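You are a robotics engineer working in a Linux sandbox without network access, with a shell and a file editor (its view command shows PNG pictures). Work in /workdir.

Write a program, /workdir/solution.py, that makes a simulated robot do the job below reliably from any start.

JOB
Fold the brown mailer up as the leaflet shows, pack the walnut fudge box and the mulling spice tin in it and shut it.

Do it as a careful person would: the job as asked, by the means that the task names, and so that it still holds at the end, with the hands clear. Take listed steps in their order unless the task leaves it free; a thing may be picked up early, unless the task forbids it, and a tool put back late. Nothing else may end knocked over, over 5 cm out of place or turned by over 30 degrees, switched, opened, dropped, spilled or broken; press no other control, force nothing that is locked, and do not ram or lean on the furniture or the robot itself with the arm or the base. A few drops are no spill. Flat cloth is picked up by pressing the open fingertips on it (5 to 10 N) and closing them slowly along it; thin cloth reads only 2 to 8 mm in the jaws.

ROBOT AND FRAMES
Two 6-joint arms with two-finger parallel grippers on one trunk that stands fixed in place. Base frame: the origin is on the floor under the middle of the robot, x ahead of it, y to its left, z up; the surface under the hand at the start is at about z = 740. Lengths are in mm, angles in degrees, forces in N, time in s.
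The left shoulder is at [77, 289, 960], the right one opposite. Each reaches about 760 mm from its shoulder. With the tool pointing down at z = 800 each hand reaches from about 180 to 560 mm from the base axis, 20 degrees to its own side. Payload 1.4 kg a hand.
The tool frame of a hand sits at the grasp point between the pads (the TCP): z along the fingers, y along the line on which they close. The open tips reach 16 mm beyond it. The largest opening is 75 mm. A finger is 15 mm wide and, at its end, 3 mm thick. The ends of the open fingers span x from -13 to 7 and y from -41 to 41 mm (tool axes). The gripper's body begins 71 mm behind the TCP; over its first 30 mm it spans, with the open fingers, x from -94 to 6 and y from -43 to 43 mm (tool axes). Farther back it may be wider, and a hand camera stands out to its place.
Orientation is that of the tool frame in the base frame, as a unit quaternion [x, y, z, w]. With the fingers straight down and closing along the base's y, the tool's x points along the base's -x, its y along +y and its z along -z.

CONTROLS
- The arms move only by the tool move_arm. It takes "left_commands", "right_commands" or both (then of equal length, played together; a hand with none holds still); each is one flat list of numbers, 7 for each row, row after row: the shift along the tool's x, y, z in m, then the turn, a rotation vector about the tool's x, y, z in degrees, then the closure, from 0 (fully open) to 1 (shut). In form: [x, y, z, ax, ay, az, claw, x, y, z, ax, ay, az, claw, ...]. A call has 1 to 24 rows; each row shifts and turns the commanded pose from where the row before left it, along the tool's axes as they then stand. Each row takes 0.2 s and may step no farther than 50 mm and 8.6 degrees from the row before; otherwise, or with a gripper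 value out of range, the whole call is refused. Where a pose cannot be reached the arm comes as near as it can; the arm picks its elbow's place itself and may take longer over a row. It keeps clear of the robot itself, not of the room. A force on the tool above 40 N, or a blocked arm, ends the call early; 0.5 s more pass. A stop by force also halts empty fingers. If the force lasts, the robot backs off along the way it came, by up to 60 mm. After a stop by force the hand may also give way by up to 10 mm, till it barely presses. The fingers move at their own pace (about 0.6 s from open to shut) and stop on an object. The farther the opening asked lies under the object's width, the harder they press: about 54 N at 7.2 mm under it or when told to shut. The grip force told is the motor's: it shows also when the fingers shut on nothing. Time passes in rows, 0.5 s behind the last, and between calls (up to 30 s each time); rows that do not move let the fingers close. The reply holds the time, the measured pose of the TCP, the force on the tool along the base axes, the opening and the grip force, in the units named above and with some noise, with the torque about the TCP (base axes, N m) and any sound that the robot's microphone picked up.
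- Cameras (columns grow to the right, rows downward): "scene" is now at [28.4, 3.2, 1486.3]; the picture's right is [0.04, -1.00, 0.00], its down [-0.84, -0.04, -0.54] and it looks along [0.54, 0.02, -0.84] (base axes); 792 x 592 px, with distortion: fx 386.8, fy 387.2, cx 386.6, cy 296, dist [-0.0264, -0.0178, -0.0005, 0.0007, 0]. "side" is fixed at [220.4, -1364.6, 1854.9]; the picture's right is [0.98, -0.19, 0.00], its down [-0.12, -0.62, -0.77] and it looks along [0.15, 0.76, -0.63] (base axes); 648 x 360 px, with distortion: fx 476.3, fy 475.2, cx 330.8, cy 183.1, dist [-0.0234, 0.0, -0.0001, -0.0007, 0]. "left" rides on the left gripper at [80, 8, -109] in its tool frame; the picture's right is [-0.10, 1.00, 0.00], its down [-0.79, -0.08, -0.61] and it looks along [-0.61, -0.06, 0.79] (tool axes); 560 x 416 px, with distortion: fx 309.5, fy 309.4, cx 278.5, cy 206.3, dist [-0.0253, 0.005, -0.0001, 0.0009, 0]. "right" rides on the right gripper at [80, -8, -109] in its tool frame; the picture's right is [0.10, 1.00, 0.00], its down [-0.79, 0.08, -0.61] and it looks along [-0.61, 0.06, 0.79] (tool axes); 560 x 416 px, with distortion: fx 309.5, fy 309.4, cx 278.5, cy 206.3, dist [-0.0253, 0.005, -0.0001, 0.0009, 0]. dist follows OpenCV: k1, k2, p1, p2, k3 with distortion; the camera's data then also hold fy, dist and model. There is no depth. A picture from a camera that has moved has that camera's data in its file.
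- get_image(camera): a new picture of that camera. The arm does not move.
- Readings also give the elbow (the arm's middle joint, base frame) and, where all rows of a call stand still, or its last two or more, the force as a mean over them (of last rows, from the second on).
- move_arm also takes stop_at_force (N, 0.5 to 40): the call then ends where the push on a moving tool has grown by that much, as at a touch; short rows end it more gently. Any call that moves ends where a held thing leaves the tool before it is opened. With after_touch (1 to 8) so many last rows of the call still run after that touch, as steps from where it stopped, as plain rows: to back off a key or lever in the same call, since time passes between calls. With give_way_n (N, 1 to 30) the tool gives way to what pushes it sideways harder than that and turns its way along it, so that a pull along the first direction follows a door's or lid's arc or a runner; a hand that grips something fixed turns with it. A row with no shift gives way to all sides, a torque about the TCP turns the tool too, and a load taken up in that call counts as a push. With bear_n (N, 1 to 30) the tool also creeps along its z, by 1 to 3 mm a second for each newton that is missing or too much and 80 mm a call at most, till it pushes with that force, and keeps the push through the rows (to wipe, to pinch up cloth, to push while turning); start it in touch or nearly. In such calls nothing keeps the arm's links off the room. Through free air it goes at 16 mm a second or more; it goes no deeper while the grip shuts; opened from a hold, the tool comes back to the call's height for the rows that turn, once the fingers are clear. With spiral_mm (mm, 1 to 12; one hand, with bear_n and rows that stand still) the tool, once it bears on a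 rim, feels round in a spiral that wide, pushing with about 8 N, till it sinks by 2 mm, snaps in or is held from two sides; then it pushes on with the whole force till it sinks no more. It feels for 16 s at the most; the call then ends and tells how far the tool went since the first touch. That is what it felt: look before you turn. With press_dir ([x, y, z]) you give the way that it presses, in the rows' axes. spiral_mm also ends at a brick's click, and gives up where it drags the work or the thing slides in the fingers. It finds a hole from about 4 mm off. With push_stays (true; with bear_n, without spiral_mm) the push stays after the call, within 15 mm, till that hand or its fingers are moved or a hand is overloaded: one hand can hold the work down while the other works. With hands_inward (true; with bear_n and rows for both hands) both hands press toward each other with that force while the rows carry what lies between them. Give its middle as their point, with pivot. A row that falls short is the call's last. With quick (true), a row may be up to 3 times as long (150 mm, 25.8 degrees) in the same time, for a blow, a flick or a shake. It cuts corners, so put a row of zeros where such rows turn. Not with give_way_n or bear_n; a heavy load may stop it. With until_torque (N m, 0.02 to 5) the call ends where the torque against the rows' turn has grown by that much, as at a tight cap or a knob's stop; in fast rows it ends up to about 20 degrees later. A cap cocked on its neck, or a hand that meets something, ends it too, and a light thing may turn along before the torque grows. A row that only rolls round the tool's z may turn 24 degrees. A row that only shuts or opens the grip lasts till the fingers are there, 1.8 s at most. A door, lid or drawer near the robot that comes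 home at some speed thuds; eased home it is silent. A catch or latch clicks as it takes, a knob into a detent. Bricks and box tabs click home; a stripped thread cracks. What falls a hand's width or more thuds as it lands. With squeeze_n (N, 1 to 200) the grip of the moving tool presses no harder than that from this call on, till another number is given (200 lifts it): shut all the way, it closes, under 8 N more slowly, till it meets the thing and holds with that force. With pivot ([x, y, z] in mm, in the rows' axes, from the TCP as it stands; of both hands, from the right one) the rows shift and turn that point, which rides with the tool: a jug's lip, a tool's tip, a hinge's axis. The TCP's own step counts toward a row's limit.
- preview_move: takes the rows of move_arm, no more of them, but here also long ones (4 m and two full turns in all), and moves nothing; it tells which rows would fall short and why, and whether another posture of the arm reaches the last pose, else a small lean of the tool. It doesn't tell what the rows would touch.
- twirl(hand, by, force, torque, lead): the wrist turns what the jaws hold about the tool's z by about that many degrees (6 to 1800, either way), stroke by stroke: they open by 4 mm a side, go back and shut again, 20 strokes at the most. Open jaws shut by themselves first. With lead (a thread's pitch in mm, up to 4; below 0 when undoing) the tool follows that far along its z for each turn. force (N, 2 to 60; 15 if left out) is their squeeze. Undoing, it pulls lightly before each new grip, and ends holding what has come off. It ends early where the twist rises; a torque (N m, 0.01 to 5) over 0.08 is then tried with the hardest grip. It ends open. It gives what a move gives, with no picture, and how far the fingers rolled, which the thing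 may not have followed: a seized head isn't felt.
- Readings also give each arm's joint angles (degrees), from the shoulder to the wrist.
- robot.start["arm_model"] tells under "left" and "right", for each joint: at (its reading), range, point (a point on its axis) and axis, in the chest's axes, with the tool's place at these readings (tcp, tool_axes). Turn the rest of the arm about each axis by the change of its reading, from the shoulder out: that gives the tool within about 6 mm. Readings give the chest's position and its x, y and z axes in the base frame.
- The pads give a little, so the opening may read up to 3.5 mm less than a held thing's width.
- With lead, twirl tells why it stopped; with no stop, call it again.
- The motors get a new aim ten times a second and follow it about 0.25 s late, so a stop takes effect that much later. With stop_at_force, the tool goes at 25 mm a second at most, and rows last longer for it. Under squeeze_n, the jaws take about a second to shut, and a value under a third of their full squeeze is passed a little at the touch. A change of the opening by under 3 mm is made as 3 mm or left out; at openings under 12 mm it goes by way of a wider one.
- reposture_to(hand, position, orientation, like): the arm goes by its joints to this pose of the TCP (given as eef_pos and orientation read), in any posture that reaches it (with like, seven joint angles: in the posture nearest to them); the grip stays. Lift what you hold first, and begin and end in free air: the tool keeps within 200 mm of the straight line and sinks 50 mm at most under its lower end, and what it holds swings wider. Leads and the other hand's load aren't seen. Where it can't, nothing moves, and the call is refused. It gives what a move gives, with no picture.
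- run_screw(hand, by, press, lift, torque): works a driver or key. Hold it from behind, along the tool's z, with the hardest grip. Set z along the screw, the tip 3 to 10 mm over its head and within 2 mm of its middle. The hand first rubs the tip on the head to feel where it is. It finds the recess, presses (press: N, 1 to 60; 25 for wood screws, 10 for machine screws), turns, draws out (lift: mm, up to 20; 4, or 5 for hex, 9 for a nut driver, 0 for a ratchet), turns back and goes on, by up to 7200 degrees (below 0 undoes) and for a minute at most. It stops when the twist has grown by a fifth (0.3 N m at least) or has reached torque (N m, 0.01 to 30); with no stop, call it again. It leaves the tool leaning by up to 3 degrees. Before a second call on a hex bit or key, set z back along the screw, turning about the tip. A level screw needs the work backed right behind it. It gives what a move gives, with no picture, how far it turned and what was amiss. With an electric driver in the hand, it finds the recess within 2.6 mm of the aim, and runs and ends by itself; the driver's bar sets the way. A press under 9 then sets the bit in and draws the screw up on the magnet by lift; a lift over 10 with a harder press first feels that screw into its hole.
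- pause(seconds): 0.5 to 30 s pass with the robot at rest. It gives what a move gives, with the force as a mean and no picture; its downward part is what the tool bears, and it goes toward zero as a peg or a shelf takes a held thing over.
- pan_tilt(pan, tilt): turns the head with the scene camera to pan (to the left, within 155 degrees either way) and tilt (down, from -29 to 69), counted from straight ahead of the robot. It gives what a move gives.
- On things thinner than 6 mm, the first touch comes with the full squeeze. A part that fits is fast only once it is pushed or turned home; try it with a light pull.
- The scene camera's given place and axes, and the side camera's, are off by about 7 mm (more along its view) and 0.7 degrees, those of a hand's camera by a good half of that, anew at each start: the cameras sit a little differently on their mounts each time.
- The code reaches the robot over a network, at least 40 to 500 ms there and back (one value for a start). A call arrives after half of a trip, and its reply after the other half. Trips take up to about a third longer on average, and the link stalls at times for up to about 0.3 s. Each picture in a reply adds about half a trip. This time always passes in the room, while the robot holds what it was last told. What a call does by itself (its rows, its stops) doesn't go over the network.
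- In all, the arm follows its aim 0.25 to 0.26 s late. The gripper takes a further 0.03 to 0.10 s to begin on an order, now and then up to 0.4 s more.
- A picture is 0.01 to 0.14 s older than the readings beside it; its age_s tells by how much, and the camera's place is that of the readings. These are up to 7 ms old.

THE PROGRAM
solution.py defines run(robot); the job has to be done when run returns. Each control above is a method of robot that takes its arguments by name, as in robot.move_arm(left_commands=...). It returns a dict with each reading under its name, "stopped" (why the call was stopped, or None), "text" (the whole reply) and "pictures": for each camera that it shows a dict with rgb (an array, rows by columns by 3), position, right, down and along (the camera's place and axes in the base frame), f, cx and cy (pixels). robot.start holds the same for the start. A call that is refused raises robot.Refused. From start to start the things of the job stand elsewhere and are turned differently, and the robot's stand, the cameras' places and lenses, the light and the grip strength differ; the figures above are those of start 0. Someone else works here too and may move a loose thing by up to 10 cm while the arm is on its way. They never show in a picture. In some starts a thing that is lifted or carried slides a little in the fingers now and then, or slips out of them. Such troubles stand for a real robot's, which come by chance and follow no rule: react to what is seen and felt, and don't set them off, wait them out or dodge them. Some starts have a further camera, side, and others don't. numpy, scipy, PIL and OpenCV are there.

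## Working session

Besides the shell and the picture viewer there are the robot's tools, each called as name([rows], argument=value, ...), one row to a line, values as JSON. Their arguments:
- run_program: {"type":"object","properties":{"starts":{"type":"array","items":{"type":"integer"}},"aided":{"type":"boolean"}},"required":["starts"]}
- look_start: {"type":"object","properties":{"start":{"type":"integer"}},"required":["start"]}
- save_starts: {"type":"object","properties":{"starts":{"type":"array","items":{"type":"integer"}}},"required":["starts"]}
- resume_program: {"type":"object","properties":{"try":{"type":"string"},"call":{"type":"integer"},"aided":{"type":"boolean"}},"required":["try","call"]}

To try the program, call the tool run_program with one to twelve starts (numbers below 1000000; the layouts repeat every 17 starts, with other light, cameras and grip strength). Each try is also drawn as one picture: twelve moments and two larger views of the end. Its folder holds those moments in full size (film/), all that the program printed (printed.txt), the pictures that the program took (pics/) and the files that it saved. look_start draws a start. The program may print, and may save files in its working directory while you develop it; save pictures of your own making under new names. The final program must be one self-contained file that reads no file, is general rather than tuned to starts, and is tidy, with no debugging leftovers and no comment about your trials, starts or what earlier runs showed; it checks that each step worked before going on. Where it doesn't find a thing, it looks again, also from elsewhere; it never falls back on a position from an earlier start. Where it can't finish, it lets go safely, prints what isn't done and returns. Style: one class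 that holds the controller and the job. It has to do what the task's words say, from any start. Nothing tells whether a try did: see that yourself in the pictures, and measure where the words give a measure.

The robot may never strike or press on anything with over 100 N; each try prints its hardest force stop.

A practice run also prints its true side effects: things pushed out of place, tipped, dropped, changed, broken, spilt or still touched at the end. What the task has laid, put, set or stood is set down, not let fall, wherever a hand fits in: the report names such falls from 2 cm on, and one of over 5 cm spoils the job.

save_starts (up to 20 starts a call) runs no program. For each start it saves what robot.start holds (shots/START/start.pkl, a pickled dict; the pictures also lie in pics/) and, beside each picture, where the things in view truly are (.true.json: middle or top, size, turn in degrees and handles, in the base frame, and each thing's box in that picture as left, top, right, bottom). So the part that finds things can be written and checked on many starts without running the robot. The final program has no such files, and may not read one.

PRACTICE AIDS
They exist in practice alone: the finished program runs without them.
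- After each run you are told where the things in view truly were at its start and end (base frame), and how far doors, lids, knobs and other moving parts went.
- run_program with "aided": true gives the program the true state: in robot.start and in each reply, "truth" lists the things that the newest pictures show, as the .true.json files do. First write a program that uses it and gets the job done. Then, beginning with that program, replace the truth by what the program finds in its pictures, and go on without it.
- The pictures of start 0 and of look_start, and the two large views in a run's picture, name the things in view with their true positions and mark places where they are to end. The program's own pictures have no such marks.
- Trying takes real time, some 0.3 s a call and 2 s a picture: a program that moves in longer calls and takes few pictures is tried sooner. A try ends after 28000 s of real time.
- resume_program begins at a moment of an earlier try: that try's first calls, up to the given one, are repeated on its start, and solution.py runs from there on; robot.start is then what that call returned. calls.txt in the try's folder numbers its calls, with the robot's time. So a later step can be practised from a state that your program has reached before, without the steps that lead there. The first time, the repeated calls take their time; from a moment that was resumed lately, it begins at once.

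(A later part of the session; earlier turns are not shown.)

```bash
cd /workdir; ls; ls src dev runs; wc -l src/* dev/*.py
```

```text
dev
pics
runs
shots
solution.py
src
start0
tmp
dev:
a1.py
a2.py
a3.py
a4.py
a5.py
a6.py
a7.py
a8.py
a9.py
e10.py
e11.py
e12.py
e13.py
e14.py
e15.py
e2.py
e3.py
e4.py
e5.py
e6.py
e7.py
e8.py
e9.py
fake.py
fit.py
geo.py
harness.py
job.py
lib.py
mk.sh
t1.py
t2.py
t3.py
t4.py
vis.py

runs:
002_start9
003_start9
004_start9
005_start9
006_start9
007_start9
008_start9
009_start9
010_start9
011_start9
012_start9
013_start0
013_start8
014_start9
015_start9
016_start9
017_start9
018_start9
019_start9
020_start9
021_start9
022_start9
023_start9
024_start9
025_start9
026_start9

src:
0_head.py
1_arm.py
2_see.py
3_cal.py
4_things.py
5_fold.py
   173 src/0_head.py
   207 src/1_arm.py
    85 src/2_see.py
    93 src/3_cal.py
    44 src/4_things.py
    11 src/5_fold.py
    12 dev/a1.py
    24 dev/a2.py
    38 dev/a3.py
    10 dev/a4.py
    42 dev/a5.py
    16 dev/a6.py
    18 dev/a7.py
    14 dev/a8.py
    19 dev/a9.py
    22 dev/e10.py
    22 dev/e11.py
    29 dev/e12.py
    17 dev/e13.py
    15 dev/e14.py
    25 dev/e15.py
    30 dev/e2.py
    19 dev/e3.py
    14 dev/e4.py
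    19 dev/e5.py
    15 dev/e6.py
    17 dev/e7.py
    24 dev/e8.py
     8 dev/e9.py
   101 dev/fake.py
    52 dev/fit.py
    32 dev/geo.py
    44 dev/harness.py
   657 dev/job.py
   119 dev/lib.py
     9 dev/t1.py
    14 dev/t2.py
     8 dev/t3.py
    20 dev/t4.py
    24 dev/vis.py
  2162 total
```

```bash
cd /workdir; cat src/0_head.py src/1_arm.py
```

```text
"""Fold a one-piece mailer with two arms, pack two things in it and shut it.

Lengths are in mm and angles in degrees. The mailer's frame has its origin on the table under
the middle of its floor, with u toward the lid, v to the left and z up.
"""
import re
from collections import namedtuple

import cv2
import numpy as np
from scipy.ndimage import gaussian_filter, map_coordinates
from scipy.optimize import least_squares
from scipy.spatial.transform import Rotation

LEFT, RIGHT = 1, -1
NAME = {LEFT: 'left', RIGHT: 'right'}
TABLE = 740.0
CARD = 3.0

# The arms: the joints that move, their stiffness (N m/rad), flex (deg/N m) and play (deg).
JOINTS = [0, 1, 3, 4, 5, 6]
STIFFNESS = np.array([350, 420, 300, 18, 17, 15.])
FLEX = np.array([0, .02, .08, .2, .1, .06])
PLAY = np.array([0, 0, 0, .14, .1, .1])
STRAIGHT = 24.0  # the elbow's angle is kept above this, well short of a stretched arm
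OPEN = 75.0
TIP = np.array([0, 0, 16.])
# A finger's cross sections in the tool's frame: z, least x, greatest x, thickness.
FINGER = np.array([(-50, -90, 6, 28), (-35, -50, 6, 18), (-20, -35, 6, 10), (0, -15, 6, 5), (16, -2, 5.5, 2.5)])
# What is calibrated for each arm, with its spread: joint zeros, the base's shift and tilt,
# the camera's shift and turn on its mount, and a common scale.
SPREAD = np.array([4] * 6 + [15] * 3 + [.3] * 2 + [4, 4, 6] + [.5] * 3 + [.003])
TYPICAL = np.array([0] * 9 + [-.1, -.8] + [0] * 6 + [.005])

# The left half of the flat blank's outline, from the front wall round to the tuck flap.
OUTLINE = [(-110.5, 0), (-112, 5), (-116, 9), (-121.5, 10.5), (-121.5, 95), (-118, 95), (-118, 124),
           (-103.5, 148.3), (-66, 148.3), (-62, 144.5), (-62, 95), (-59.5, 98), (-59.5, 161), (-56, 161),
           (-56, 168), (-54.5, 227), (54.5, 227), (56, 168), (56, 161), (59.5, 161), (59.5, 98), (62, 95),
           (62, 144.5), (66, 148.3), (103.5, 148.3), (118, 124), (118, 95), (121.5, 95), (124, 87),
           (127, 98), (133, 108.5), (143, 120), (156, 131), (172, 140), (212, 140), (228, 87), (236, 87),
           (236, 82), (277, 82), (287, 77), (291.5, 67), (291.5, 0)]

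# The panels of the left half as they lie flat: parent, a point of the crease, its axis, corners.
PANELS = {
    'floor': (None, None, None, [(-59, 98), (59, 98)]),
    'front': ('floor', (-59, 0), (0, 1), [(-121.5, 95), (-59, 95)]),
    'back': ('floor', (59, 0), (0, -1), [(59, 95), (121.5, 95)]),
    'lid': ('back', (122, 0), (0, -1), [(122, 87), (236, 87)]),
    'tuck': ('lid', (236, 0), (0, -1), [(236, 82), (277, 82), (287, 77), (291.5, 67)]),
    'front ear': ('front', (0, 95), (1, 0), [(-118, 95), (-118, 124), (-103.5, 148.3), (-62, 148.3), (-62, 95)]),
    'back ear': ('back', (0, 95), (1, 0), [(62, 95), (62, 148.3), (103.5, 148.3), (118, 124), (118, 95)]),
    'outer': ('floor', (0, 98.2), (1, 0), [(-59.5, 98), (-59.5, 161), (59.5, 161), (59.5, 98)]),
    'top': ('outer', (0, 161.3), (1, 0), [(-56, 161.3), (-56, 168.6), (56, 168.6), (56, 161.3)]),
    'inner': ('top', (0, 168.6), (1, 0), [(-56, 168.6), (-54.5, 227), (54.5, 227), (56, 168.6)]),
    'wing': ('lid', (0, 87), (1, 0), [(124, 87), (127, 98), (133, 108.5), (143, 120), (156, 131), (172, 140),
                                      (212, 140), (228, 87)]),
}
WHOLE = ('floor', 'front', 'back', 'lid', 'tuck')

# The things to pack, each with the hand that is nearer to it: name, length, width, height.
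Thing = namedtuple('Thing', 'name length width height')
THINGS = {LEFT: Thing('walnut fudge box', 110, 52, 20), RIGHT: Thing('mulling spice tin', 85, 50, 18)}

# A waypoint of a hand: its true pose, the jaws' opening, and the force that it is to bear.
Key = namedtuple('Key', 'pose width force', defaults=(None, (0, 0, 0)))


class Stuck(Exception):
    """A step that cannot be done or did not work."""


def unit(v):
    return np.asarray(v, float) / np.linalg.norm(v)


def turn(vector):
    """The rotation matrix of a rotation vector given in degrees."""
    return cv2.Rodrigues(np.radians(np.asarray(vector, float)))[0]


def turn_of(matrix):
    """The rotation vector, in degrees, of a rotation matrix."""
    if np.trace(matrix) < 2.99:
        return np.degrees(cv2.Rodrigues(np.ascontiguousarray(matrix))[0].ravel())
    return np.degrees((matrix - matrix.T)[[2, 0, 1], [1, 2, 0]] / 2)


def rx(angle):
    return turn([angle, 0, 0])


def ry(angle):
    return turn([0, angle, 0])


def rz(angle):
    return turn([0, 0, angle])


def pose(point, axes=np.eye(3)):
    matrix = np.eye(4)
    matrix[:3, :3], matrix[:3, 3] = axes, point
    return matrix


def inverse(matrix):
    return pose(-matrix[:3, :3].T @ matrix[:3, 3], matrix[:3, :3].T)


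def place(matrix, points):
    return np.asarray(points, float) @ matrix[:3, :3].T + matrix[:3, 3]


def twist(six):
    """The pose of a shift and a rotation vector."""
    return pose(six[:3], turn(six[3:]))


def twist_of(matrix):
    return np.r_[matrix[:3, 3], turn_of(matrix[:3, :3])]


def nearest_rotation(matrix):
    u, _, vt = np.linalg.svd(matrix)
    return u @ vt


def wrench(force, lever=(0, 0, 0)):
    """A force (N) with its moment (N mm) about the middle of the fingertips."""
    return np.asarray(force, float) if len(force) == 6 else np.r_[force, np.cross(lever, force)]


def raised(matrix, height):
    return pose([0, 0, height]) @ matrix


def panel_frames(folds):
    """For each (panel, side) the pose that takes its flat corners to where the folds put them."""
    frames = {('floor', 0): np.eye(4)}
    for name, (parent, point, axis, _) in list(PANELS.items())[1:]:
        for side in (0,) if name in WHOLE else (LEFT, RIGHT):
            crease = np.array([point[0], point[1] * side, CARD / 2])
            spin = turn(np.array([axis[0] * side, axis[1], 0]) * folds.get((name, side), 0))
            frames[name, side] = frames[parent, 0 if parent in WHOLE else side] @ pose(crease - spin @ crease, spin)
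    return frames


def panel_corners(name, side):
    corners = np.array(PANELS[name][3], float)
    return corners * [1, side] if side else np.vstack([corners, corners[::-1] * [1, -1]])


def finger_surface(width):
    """Points on both fingers, in the tool's frame."""
    z = np.arange(-40., 16.5)
    low, high, thick = (np.interp(z, FINGER[:, 0], FINGER[:, k]) for k in (1, 2, 3))
    return np.vstack([np.c_[low + share * (high - low), side * (width / 2 + out * thick), z]
                      for share in (0, .5, 1) for out in (0, 1) for side in (1, -1)])


def within(corners, points):
    """Which points lie inside a convex polygon."""
    edges, offsets = np.roll(corners, -1, 0) - corners, points[:, None, :2] - corners
    sides = edges[:, 0] * offsets[..., 1] - edges[:, 1] * offsets[..., 0]
    return (sides >= 0).all(1) | (sides <= 0).all(1)


DOWN = np.diag([-1., 1, -1])


class MailerJob:
    """The controller of the two arms and the job that they do."""

    def __init__(self, robot):
        self.robot = robot
        self.reply = robot.start
        self.model, self.mount, self.error = {}, {}, {}
        self.command, self.key, self.joints, self.trim = {}, {}, {}, {}
        chest = np.array([0, 0, robot.start['chest position'][2]])
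        for hand, name in NAME.items():
            arm = robot.start['arm_model'][name]
            self.model[hand] = dict(
                at=np.array(arm['at'], float)[JOINTS], range=np.array(arm['range'], float)[JOINTS],
                point=np.array(arm['point'], float)[JOINTS] + chest,
                axis=[unit(arm['axis'][j]) for j in JOINTS],
                tool=pose(arm['tcp'] + chest, nearest_rotation(np.array(arm['tool_axes']).T)))
            self.mount[hand] = inverse(self.reading(hand)) @ self.given_pose(robot.start['pictures'][name])
            self.error[hand] = TYPICAL.copy()
            self.rebase(hand)
        self.scene_fix = np.eye(4)
        self.box = None

    # ---------------------------------------------------------------- kinematics

    def chain(self, hand, q):
        """The tool's pose as the motors would read it, with the joints' places and axes."""
        arm, matrix, points, axes = self.model[hand], np.eye(4), [], []
        for point, axis, angle in zip(arm['point'], arm['axis'], q - arm['at']):
            points.append(place(matrix, point))
            axes.append(matrix[:3, :3] @ axis)
            spin = turn(axis * angle)
            matrix = matrix @ pose(point - spin @ point, spin)
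        return matrix @ arm['tool'], np.array(points), np.array(axes)

    def torques(self, hand, q, force):
        """The joints' torques (N m) from the arm's weight and from a force on the fingertips."""
        tool, points, axes = self.chain(hand, q)
        middles = [*(points[1:4] + points[2:5]) / 2, points[5], place(tool, [-35, 0, -95])]
        weights = -9.81 * np.array([0, 1.2, 1., .45, .35, .75])
        beyond = np.cumsum(weights[::-1])[::-1]
        moments = np.cumsum((np.vstack([points[0], middles]) * weights[:, None])[::-1], 0)[::-1]
        levers = moments - points * beyond[:, None]
        weight = axes[:, 0] * levers[:, 1] - axes[:, 1] * levers[:, 0]
        load = wrench(force)
        return weight / 1000, (np.cross(axes, place(tool, TIP) - points) @ load[:3] + axes @ load[3:]) / 1000

    def sag(self, hand, q, force=(0, 0, 0)):
        """How far the links lie from the motors' angles under their load."""
        torque = sum(self.torques(hand, q, force))
        return FLEX * torque + PLAY * np.tanh(torque / .05)

    def base(self, hand, error):
        shoulder = self.model[hand]['point'][1] * [0, 0, 1]
        return pose(shoulder + error[6:9], turn([*error[9:11], 0])) @ pose(-shoulder)

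    def true_pose(self, hand, q, force=(0, 0, 0)):
        error = self.error[hand]
        return self.base(hand, error) @ self.chain(hand, q + error[:6] + self.sag(hand, q, force))[0]

    def solve(self, hand, goal, q):
        """The joint angles near q at which the motors read the goal, and how far they miss it."""
        weight, limits = np.array([1, 1, 1, 3.5, 3.5, 3.5]), self.model[hand]['range']
        for _ in range(60):
            tool, points, axes = self.chain(hand, q)
            miss = np.r_[goal[:3, 3] - tool[:3, 3], turn_of(goal[:3, :3] @ tool[:3, :3].T)] * weight
            if np.linalg.norm(miss) < .03:
                break
            jacobian = np.vstack([np.radians(np.cross(axes, tool[:3, 3] - points)).T, axes.T]) * weight[:, None]
            step = np.linalg.solve(jacobian.T @ jacobian + .008 * np.eye(6), jacobian.T @ miss)
            q = np.clip(q + step * min(1, 20 / np.abs(step).max()), limits[:, 0] - 12, limits[:, 1] + 12)
        return q, np.linalg.norm(miss)

    def motors_for(self, hand, goal, q=None, force=(0, 0, 0)):
        """The motor angles that truly bring the tool to the goal, and their least room to a limit."""
        error, limits = self.error[hand], self.model[hand]['range']
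        q = np.array([20, 30, 90, 50, 90, 0.]) if q is None else q
        links, miss = self.solve(hand, inverse(self.base(hand, error)) @ goal, q + error[:6])
        q = links - error[:6]
        q = q - self.sag(hand, q, force)
        room = min((q - limits[:, 0]).min(), (limits[:, 1] - q).min(), q[2] - STRAIGHT)
        return q, room if miss < .5 else -99

    def reaches(self, hand, goals, room):
        return all(self.motors_for(hand, goal)[1] > room for goal in goals)

    def reading(self, hand):
        name = NAME[hand]
        return pose(self.reply[name + '_eef_pos'], Rotation.from_quat(self.reply[name + '_orientation']).as_matrix())

    def motors(self, hand):
        return self.solve(hand, self.reading(hand), np.array(self.reply[NAME[hand] + '_joint angles'])[JOINTS])[0]

    def where(self, hand):
        """Where the tool truly is."""
        return self.true_pose(hand, self.motors(hand), self.key[hand].force)

    def felt(self, hand):
        return np.array(self.reply[NAME[hand] + '_ft_force'])

    def opening(self, hand):
        return self.reply[NAME[hand] + '_width']

    # ---------------------------------------------------------------- motion

    def rebase(self, hand):
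        """Go on from where the hand has got to."""
        self.command[hand], self.joints[hand], self.trim[hand] = self.reading(hand), self.motors(hand), np.zeros(6)
        width = self.key[hand].width if hand in self.key else self.opening(hand)
        self.key[hand] = Key(self.true_pose(hand, self.joints[hand]), width)

    def play(self, rows, **options):
        """Send each hand through its rows, each a waypoint with the motor angles that reach it.

        Card that slips from between the jaws does not end the move, but is noted in self.slipped."""
        count, done, self.slipped = max(map(len, rows.values())), 0, False
        while done < count:
            commands = {}
            for hand, path in rows.items():
                numbers = []
                for key, q in (path + path[-1:] * count)[done:min(done + 24, count)]:
                    give = np.degrees(self.torques(hand, q, key.force)[1] / STIFFNESS)
                    limits = self.model[hand]['range']
                    aim = self.chain(hand, np.clip(q - give + self.trim[hand], limits[:, 0] + .3, limits[:, 1] - .3))[0]
                    step = twist_of(inverse(self.command[hand]) @ aim)
                    step /= max(1, np.linalg.norm(step[:3]) / 49, np.linalg.norm(step[3:]) / 8.4)
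                    numbers += [*step[:3] / 1000, *step[3:], np.clip(1 - key.width / OPEN, 0, 1)]
                    self.command[hand], self.key[hand], self.joints[hand] = self.command[hand] @ twist(step), key, q
                commands[NAME[hand] + '_commands'] = [float(number) for number in numbers]
            self.reply = self.robot.move_arm(**commands, **options)
            text = self.reply['text']
            if 'left the tool' in text:
                self.slipped, done = True, done + int(re.search(r'in row (\d+)', text)[1])
                self.command.update({hand: self.reading(hand) for hand in rows})
            elif self.reply['stopped'] or 'out of reach' in text:
                for hand in rows:
                    self.rebase(hand)
                raise Stuck(f"a move was cut short ({self.reply['stopped'] or 'out of reach'})")
            else:
                done += 24

    def rows(self, hand, keys, step, by_joints):
        """Cut the way through the waypoints into rows of about the given length."""
        path, last, q = [], self.key[hand], self.joints[hand]
        for key in keys if isinstance(keys, list) else [keys]:
            key = key if isinstance(key, Key) else Key(key)
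            key = key._replace(width=last.width if key.width is None else key.width, force=wrench(key.force))
            start, end = q, self.motors_for(hand, key.pose, q, key.force)[0]
            ends = place(last.pose, TIP), place(key.pose, TIP)
            spin = turn_of(last.pose[:3, :3].T @ key.pose[:3, :3])
            needs = [np.linalg.norm(ends[1] - ends[0]) / step, np.linalg.norm(spin) / min(6, step * .7),
                     np.abs(end - start).max() / 5 * by_joints, np.linalg.norm((key.force - wrench(last.force))[:3]) / 8, 1]
            for share in np.linspace(0, 1, int(np.ceil(max(needs) - 1e-6)) + 1)[1:]:
                force = (1 - share) * wrench(last.force) + share * key.force
                if by_joints:
                    q = start + share * (end - start)
                    goal = self.true_pose(hand, q)
                else:
                    axes = last.pose[:3, :3] @ turn(spin * share)
                    goal = pose(ends[0] + share * (ends[1] - ends[0]) - axes @ TIP, axes)
                q, room = self.motors_for(hand, goal, q, force)
                if room < 0:
                    raise Stuck(f'the {NAME[hand]} hand cannot reach {np.round(goal[:3, 3])} {np.round(q)}')
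                path.append((Key(goal, last.width + share * (key.width - last.width), force), q))
            last = key
        return path

    def move(self, ways, step=8, by_joints=False, **options):
        """Move the hands through their waypoints, in straight lines unless by_joints is set."""
        self.play({hand: self.rows(hand, keys, step, by_joints) for hand, keys in ways.items()}, **options)

    def travel(self, ways):
        for hand in ways:
            self.trim[hand] = np.zeros(6)
        self.move(ways, 35, by_joints=True)

    def hold(self, hands, rows=2, width=None, **options):
        """Stand still for some rows, with the jaws going to the given opening."""
        keys = {hand: self.key[hand] if width is None else self.key[hand]._replace(width=width) for hand in hands}
        self.play({hand: [(key, self.joints[hand])] * rows for hand, key in keys.items()}, **options)

    def settle(self, hands):
        """Make up for what the joints trail their command by."""
        for hand in hands:
            self.trim[hand] = np.clip(self.trim[hand] + self.joints[hand] - self.motors(hand), -3, 3)
        self.hold(hands, 1)

    def park(self, hands=(LEFT, RIGHT), width=None):
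        self.travel({hand: Key(pose([280, 430 * hand, 960], DOWN), width) for hand in hands})

    def spot(self, side, point, axes=DOWN, tip=TIP):
        """The tool's pose with its tip at a point of the mailer, given for the left side."""
        mirror = np.diag([1., side, 1])
        axes = mirror @ axes @ mirror
        return self.box @ pose(mirror @ point - axes @ (mirror @ tip), axes)

    def against(self, side, panel, folds, point, axes, away, gap=0., force=0., width=0.):
        """The waypoint at which the fingers, drawn from a point in the direction away, just touch a panel's outside.

        The panel, the folds, the point and the directions are given for the left side."""
        key = (panel, 0 if panel in WHOLE else LEFT)
        frame = panel_frames({(name, 0 if name in WHOLE else LEFT): angle for name, angle in folds.items()})[key]
        surface = place(inverse(frame) @ pose(point - axes @ TIP, axes), finger_surface(width))
        way, shift = frame[:3, :3].T @ unit(away), 60.
        while shift > -60:
            moved = surface + way * shift
            if (moved[within(panel_corners(*key), moved), 2] > 0).any():
                break
            shift -= .25 if shift < 20 else 1
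        goal = self.spot(side, point + unit(away) * (shift + gap), axes)
        return Key(goal, width, self.box[:3, :3] @ (unit(away) * [1, side, 1]) * force)
```

```bash
cd /workdir; cat src/2_see.py src/3_cal.py src/4_things.py src/5_fold.py
```

```text
    # ---------------------------------------------------------------- pictures

    @staticmethod
    def given_pose(picture):
        axes = np.column_stack([picture['right'], picture['down'], picture['along']])
        return pose(picture['position'], nearest_rotation(axes))

    def look(self, hand=None):
        """A picture from a hand's camera, or else the head's, with the camera's true pose."""
        name = NAME.get(hand, 'scene')
        picture = dict(self.robot.get_image(camera=name)['pictures'][name])
        if hand:
            picture['pose'] = self.where(hand) @ self.mount[hand] @ twist(self.error[hand][11:17])
        else:
            picture['pose'] = self.scene_fix @ self.given_pose(picture)
        picture['smooth'] = gaussian_filter(picture['rgb'].astype(np.float32), (.7, .7, 0))
        return picture

    @staticmethod
    def project(picture, points, camera=None):
        local = place(inverse(picture['pose'] if camera is None else camera), points)
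        x, y = np.moveaxis(local[..., :2] / np.maximum(local[..., 2:], 1e-3), -1, 0)
        k1, k2, p1, p2 = picture.get('dist', [0] * 4)[:4]
        r2 = np.minimum(x * x + y * y, 2.5)
        gain = 1 + k1 * r2 + k2 * r2 * r2
        column = (x * gain + 2 * p1 * x * y + p2 * (r2 + 2 * x * x)) * picture['f'] + picture['cx']
        row = (y * gain + p1 * (r2 + 2 * y * y) + 2 * p2 * x * y) * picture.get('fy', picture['f']) + picture['cy']
        return np.stack([column, row], -1)

    @staticmethod
    def blank_outline():
        half = np.array(OUTLINE, float)
        return np.vstack([half, (half * [1, -1])[-2:0:-1]])

    def outline_points(self):
        """Points along the flat blank's free edges, with their outward normals."""
        corners, points, normals = self.blank_outline(), [], []
        for a, b in zip(corners, np.roll(corners, -1, 0)):
            length = np.linalg.norm(b - a)
            for share in np.linspace(3, length - 3, max(2, int(length / 4))) / length if length >= 9 else []:
                u, v = a + share * (b - a)
                if not (55 < abs(u) < 63 and 95 < abs(v) < 152):
                    points.append([u, v, CARD])
                    normals.append([(a - b)[1] / length, (b - a)[0] / length, 0])
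        return np.array(points), np.array(normals)

    def card_edges(self, picture, camera, points, normals, reach):
        """Where brown gives way to the table near each point: pixels, their normals, and which count."""
        pixels = self.project(picture, points, camera)
        along = self.project(picture, points + np.cross(normals, [0, 0, 1]), camera) - pixels
        across = along[:, ::-1] * [1, -1] / (np.linalg.norm(along, axis=1)[:, None] + 1e-9)
        across *= np.sign((across * (self.project(picture, points + normals, camera) - pixels)).sum(1))[:, None]
        steps = np.arange(-reach - 4, reach + 4.1, .5)
        probes = pixels[:, None] + across[:, None] * steps[:, None]
        red, green, blue = (map_coordinates(picture['smooth'][..., k], [probes[..., 1], probes[..., 0]], order=1,
                                            mode='nearest') for k in range(3))
        light = (red + green + blue) / 3
        fall = (np.roll(red - blue, 2, 1) - np.roll(red - blue, -2, 1)) / (np.roll(light, 4, 1) + 25)
        fall[:, :8] = fall[:, -8:] = 0
        index, best = np.arange(len(points)), np.clip(fall.argmax(1), 8, len(steps) - 9)
        before, peak, after = (fall[index, best + k] for k in (-1, 0, 1))
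        offset = steps[best] + np.clip(.25 * (before - after) / np.minimum(before - 2 * peak + after, -1e-6), -.5, .5)
        size = picture['rgb'].shape[1::-1]
        good = (place(inverse(camera), points)[:, 2] > 20) & ((pixels > 4) & (pixels < np.array(size) - 5)).all(1)
        good &= (peak > .07) & (light[index, best + 8] > .35 * light[index, best - 6]) & (light[index, best - 6] > 25)
        return pixels + across * offset[:, None], across, good

    def sight_blank(self, picture, reaches=(36, 28, 20, 12, 6, 3, 3)):
        """The camera's pose in the flat blank's frame, the weight of that fit, and its count of edge points."""
        points, normals = self.outline_points()
        camera = inverse(self.box) @ picture['pose']
        for reach in reaches:
            edges, across, good = self.card_edges(picture, camera, points, normals, reach)

            def misses(x):
                pixels = self.project(picture, points[good], camera @ twist(x))
                return np.r_[((pixels - edges[good]) * across[good]).sum(1), x * np.repeat([.02, .07], 3)]

            fit = least_squares(misses, np.zeros(6), loss='cauchy', f_scale=max(.5, reach / 6))
            camera = camera @ twist(fit.x)
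        slopes = np.column_stack([(misses(step) - misses(0 * step)) / 1e-3 for step in np.eye(6) * 1e-3])
        spread = np.linalg.inv(slopes.T @ slopes) * 1.5 ** 2 + np.diag(np.repeat([.3, .09], 3) ** 2)
        matched = np.abs(fit.fun[:-6]) < 1
        return camera, np.linalg.cholesky(np.linalg.inv(spread)).T, matched.sum() * (matched.sum() > .6 * good.sum())

    # ---------------------------------------------------------------- calibration

    def viewpoints(self, hand, count):
        """Well spread poses from which the hand's camera sees the blank, in a short order."""
        random, found = np.random.default_rng(1), []
        while len(found) < 6 * count:
            axes = turn([*random.normal(0, 23, 2), 0]) @ rz(random.uniform(-150, 90) * hand) @ DOWN
            sight = axes @ self.mount[hand][:3, 2]
            target = place(self.box, [random.uniform(-20, 130), random.uniform(-40, 100) * hand, 0])
            camera = target - sight * random.uniform(200, 300)
            goal = pose(camera - axes @ self.mount[hand][:3, 3], axes)
            if sight[2] > -.65 or goal[2, 3] < TABLE + 85:
                continue
            q, room = self.motors_for(hand, goal)
            ahead = np.r_[self.chain(hand, q)[1][3:, 0], camera[0], goal[0, 3]]
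            if room > 9 and 225 < ahead.min() and ahead.max() < self.box[0, 3] + 260:
                found.append((q, goal))
        chosen = [min(found, key=lambda view: view[1][2, 2])]
        while len(chosen) < count:
            chosen.append(max(found, key=lambda view: min(np.linalg.norm(view[0] - q) for q, _ in chosen)))
        order = [chosen.pop(0)]
        while chosen:
            order.append(chosen.pop(int(np.argmin([np.abs(q - order[-1][0]).max() for q, _ in chosen]))))
        return [goal for _, goal in order]

    def see_fingertips(self, hand, pictures):
        """The pixels of the open fingers' ends, which stand dark against all that was seen."""
        light = gaussian_filter(np.max([picture['rgb'].mean(2) for picture in pictures], 0), .5)
        camera, found = self.mount[hand] @ twist(self.error[hand][11:17]), []
        for side in (1, -1):
            point = np.array([5.5, side * (OPEN / 2 + 1.3), 15.5])
            column, row = self.project(pictures[0], point, camera).astype(int) - [20, 25]
            window = cv2.resize(light[row:row + 45, column:column + 40], None, fx=4, fy=4)
            rows, columns = np.nonzero(window < (np.percentile(window, 2) + np.percentile(window, 70)) / 2)
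            if len(rows) and rows.min() > 8:
                top = rows < rows.min() + 5
                found.append((point, (np.array([columns[top].mean(), rows.min()]) - 1.5) / 4 + [column, row]))
        return found

    def fit_arm(self, hand, sights, tips=(), touches=()):
        """Fit the arm's errors to its sights of the blank and its fingertips, and to its touches."""
        sags = [self.sag(hand, sight['q']) for sight in sights]

        def misses(x):
            error = TYPICAL + x * SPREAD
            base, mount, out = self.base(hand, error), self.mount[hand] @ twist(error[11:17]), [x]
            for sight, sag in zip(sights, sags):
                seen = sight['box'] @ pose(sight['camera'][:3, 3] * (1 + error[17]), sight['camera'][:3, :3])
                camera = base @ self.chain(hand, sight['q'] + error[:6] + sag)[0] @ mount
                out.append(sight['weight'] @ twist_of(inverse(seen) @ camera))
            for point, pixel in tips:
                out.append((self.project(sights[0]['picture'], point, mount) - pixel) / .6)
            for q, height in touches:
                out.append([(place(base @ self.chain(hand, q + error[:6])[0], TIP)[2] - height) / .3])
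            return np.concatenate(out)

        fit = least_squares(misses, (self.error[hand] - TYPICAL) / SPREAD, loss='soft_l1', f_scale=2.5, max_nfev=8)
        self.error[hand] = TYPICAL + fit.x * SPREAD
        self.key[hand] = self.key[hand]._replace(pose=self.true_pose(hand, self.joints[hand]))
        return np.sqrt(np.mean(fit.fun ** 2))

    def calibrate(self, hand):
        """Learn where the hand and its camera truly are, with the flat blank as the gauge."""
        sights, touches, lags = [], [], []
        for goal in self.viewpoints(hand, 12):
            self.travel({hand: [Key(goal, OPEN)] * 2})
            picture = self.look(hand)
            lags.append((self.command[hand], self.reading(hand)))
            camera, weight, count = self.sight_blank(picture)
            if count > 50:
                sights.append(dict(q=self.motors(hand), box=self.box, camera=camera, weight=weight, picture=picture))
                self.fit_arm(hand, sights)
        if len(sights) < 6:
            raise Stuck(f'the {NAME[hand]} camera does not see the blank')
        slip = least_squares(lambda x: np.ravel([twist_of(inverse(read) @ twist(x) @ aim) * np.repeat([1, 3], 3)
                                                 for aim, read in lags]), np.zeros(6)).x
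        self.command[hand] = twist(slip) @ self.command[hand]
        tips = self.see_fingertips(hand, [sight['picture'] for sight in sights])
        self.fit_arm(hand, sights, tips)
        points = (0, 130), (20, 20), (-80, 50), (90, 70), (0, 195), (-25, 60), (170, 100), (-90, 115)
        goals = [pose(place(self.box, [u, v * hand, CARD + TIP[2]]), rz(-20 * hand) @ DOWN) for u, v in points]
        for goal in [goal for goal in goals if goal[0, 3] > 230 and self.reaches(hand, [raised(goal, 30), goal], 4)][:3]:
            self.travel({hand: [Key(raised(goal, 30), 0), raised(goal, 8)]})
            self.move({hand: [goal, Key(raised(goal, -1), force=(0, 0, 10))]}, 3)
            q = self.motors(hand)
            if self.felt(hand)[2] > 5:
                touches.append((q + self.sag(hand, q, self.felt(hand)), TABLE + CARD))
            self.move({hand: [goal, raised(goal, 30)]}, 15)
        miss = self.fit_arm(hand, sights, tips, touches)
        self.park([hand])
        self.dbg_cal = (sights, tips, touches, slip, miss)
        return miss < 2.5

    # ---------------------------------------------------------------- the things to pack

    def grip_for(self, hand, places):
        """The tool's pose in a thing's frame that leaves the arm most room at all the thing's places."""
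        grips = []
        for flip in 0, 180:
            for lean in 0, -12, -24, 12:
                axes = rz(flip) @ ry(lean) @ DOWN
                grip = pose([0, 0, 5 + abs(lean) / 8] - axes @ (TIP + [-2, 0, 0]), axes)
                room = min(self.motors_for(hand, raised(at @ grip, lift))[1] for at in places for lift in (0, 85))
                grips.append((min(room, 15) - abs(lean) / 10, grip))
        return max(grips, key=lambda entry: entry[0])

    def carry(self, goals):
        """Take each hand's thing and set it down at its goal."""
        grips = {}
        for hand, goal in list(goals.items()):
            choices = [(*self.grip_for(hand, [self.things[hand], at]), at) for at in (goal, goal @ pose([0, 0, 0], rz(180)))]
            _, grips[hand], goals[hand] = max(choices, key=lambda choice: choice[0])
        self.travel({hand: [Key(raised(self.things[hand] @ grips[hand], 70), OPEN)] * 2 for hand in goals})
        self.move({hand: [raised(self.things[hand] @ grips[hand], 25)] * 2 for hand in goals}, 15)
        self.settle(goals)
        self.move({hand: self.things[hand] @ grips[hand] for hand in goals}, 8)
        self.hold(goals, 4, 35, squeeze_n=8)
        self.move({hand: raised(self.key[hand].pose, 30) for hand in goals}, 10)
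        self.travel({hand: raised(goal @ grips[hand], 30) for hand, goal in goals.items()})
        self.move({hand: [raised(goal @ grips[hand], 6), goal @ grips[hand]] for hand, goal in goals.items()}, 6)
        self.hold(goals, 3, OPEN)
        self.move({hand: raised(self.key[hand].pose, 70) for hand in goals}, 25)
        self.things.update(goals)

    def drag(self, goal):
        """Slide the blank to the goal under one hand's open fingertips."""
        hand = LEFT if self.box[1, 3] + goal[1, 3] > 0 else RIGHT
        start, axes = self.box, ry(-12) @ DOWN
        touch = inverse(start) @ self.spot(hand, [-10, 35, CARD], axes, TIP + [2, 0, 0])
        self.travel({hand: [Key(raised(start @ touch, 50), OPEN), raised(start @ touch, 8)]})
        self.move({hand: [start @ touch, Key(start @ touch, force=(0, 0, 9))]}, 4)
        drift = goal[:3, 3] - start[:3, 3]
        rub = -4 * drift / max(np.linalg.norm(drift), 20) + [0, 0, 9]
        self.move({hand: [Key(start @ touch, force=rub), Key(goal @ touch, force=rub), Key(goal @ touch, force=(0, 0, 9))]}, 10)
        self.move({hand: [goal @ touch, raised(goal @ touch, 70)]}, 25)
        self.box = goal

    # ---------------------------------------------------------------- folding

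    def pinch(self, hand, end, roll, width, lean=45, ask=None, lift=-.5, force=20):
        """The waypoint with one fingertip pressed on the side wall by an ear, and the other beyond that ear.

        The end is 1 for the back wall and -1 for the front wall; the hand rolls about the pressed tip."""
        tip = np.array([5, -end * (width / 2 + 1.2), 16])
        goal = self.spot(hand, [47 * end, 120, CARD + lift], ry(-end * roll) @ rx(-lean) @ rz(-90) @ DOWN, tip)
        lever = goal[:3, :3] @ (tip * [1, hand, 0]) * (roll > -2)
        return Key(goal, width if ask is None else ask, wrench([0, 0, force], lever))
```

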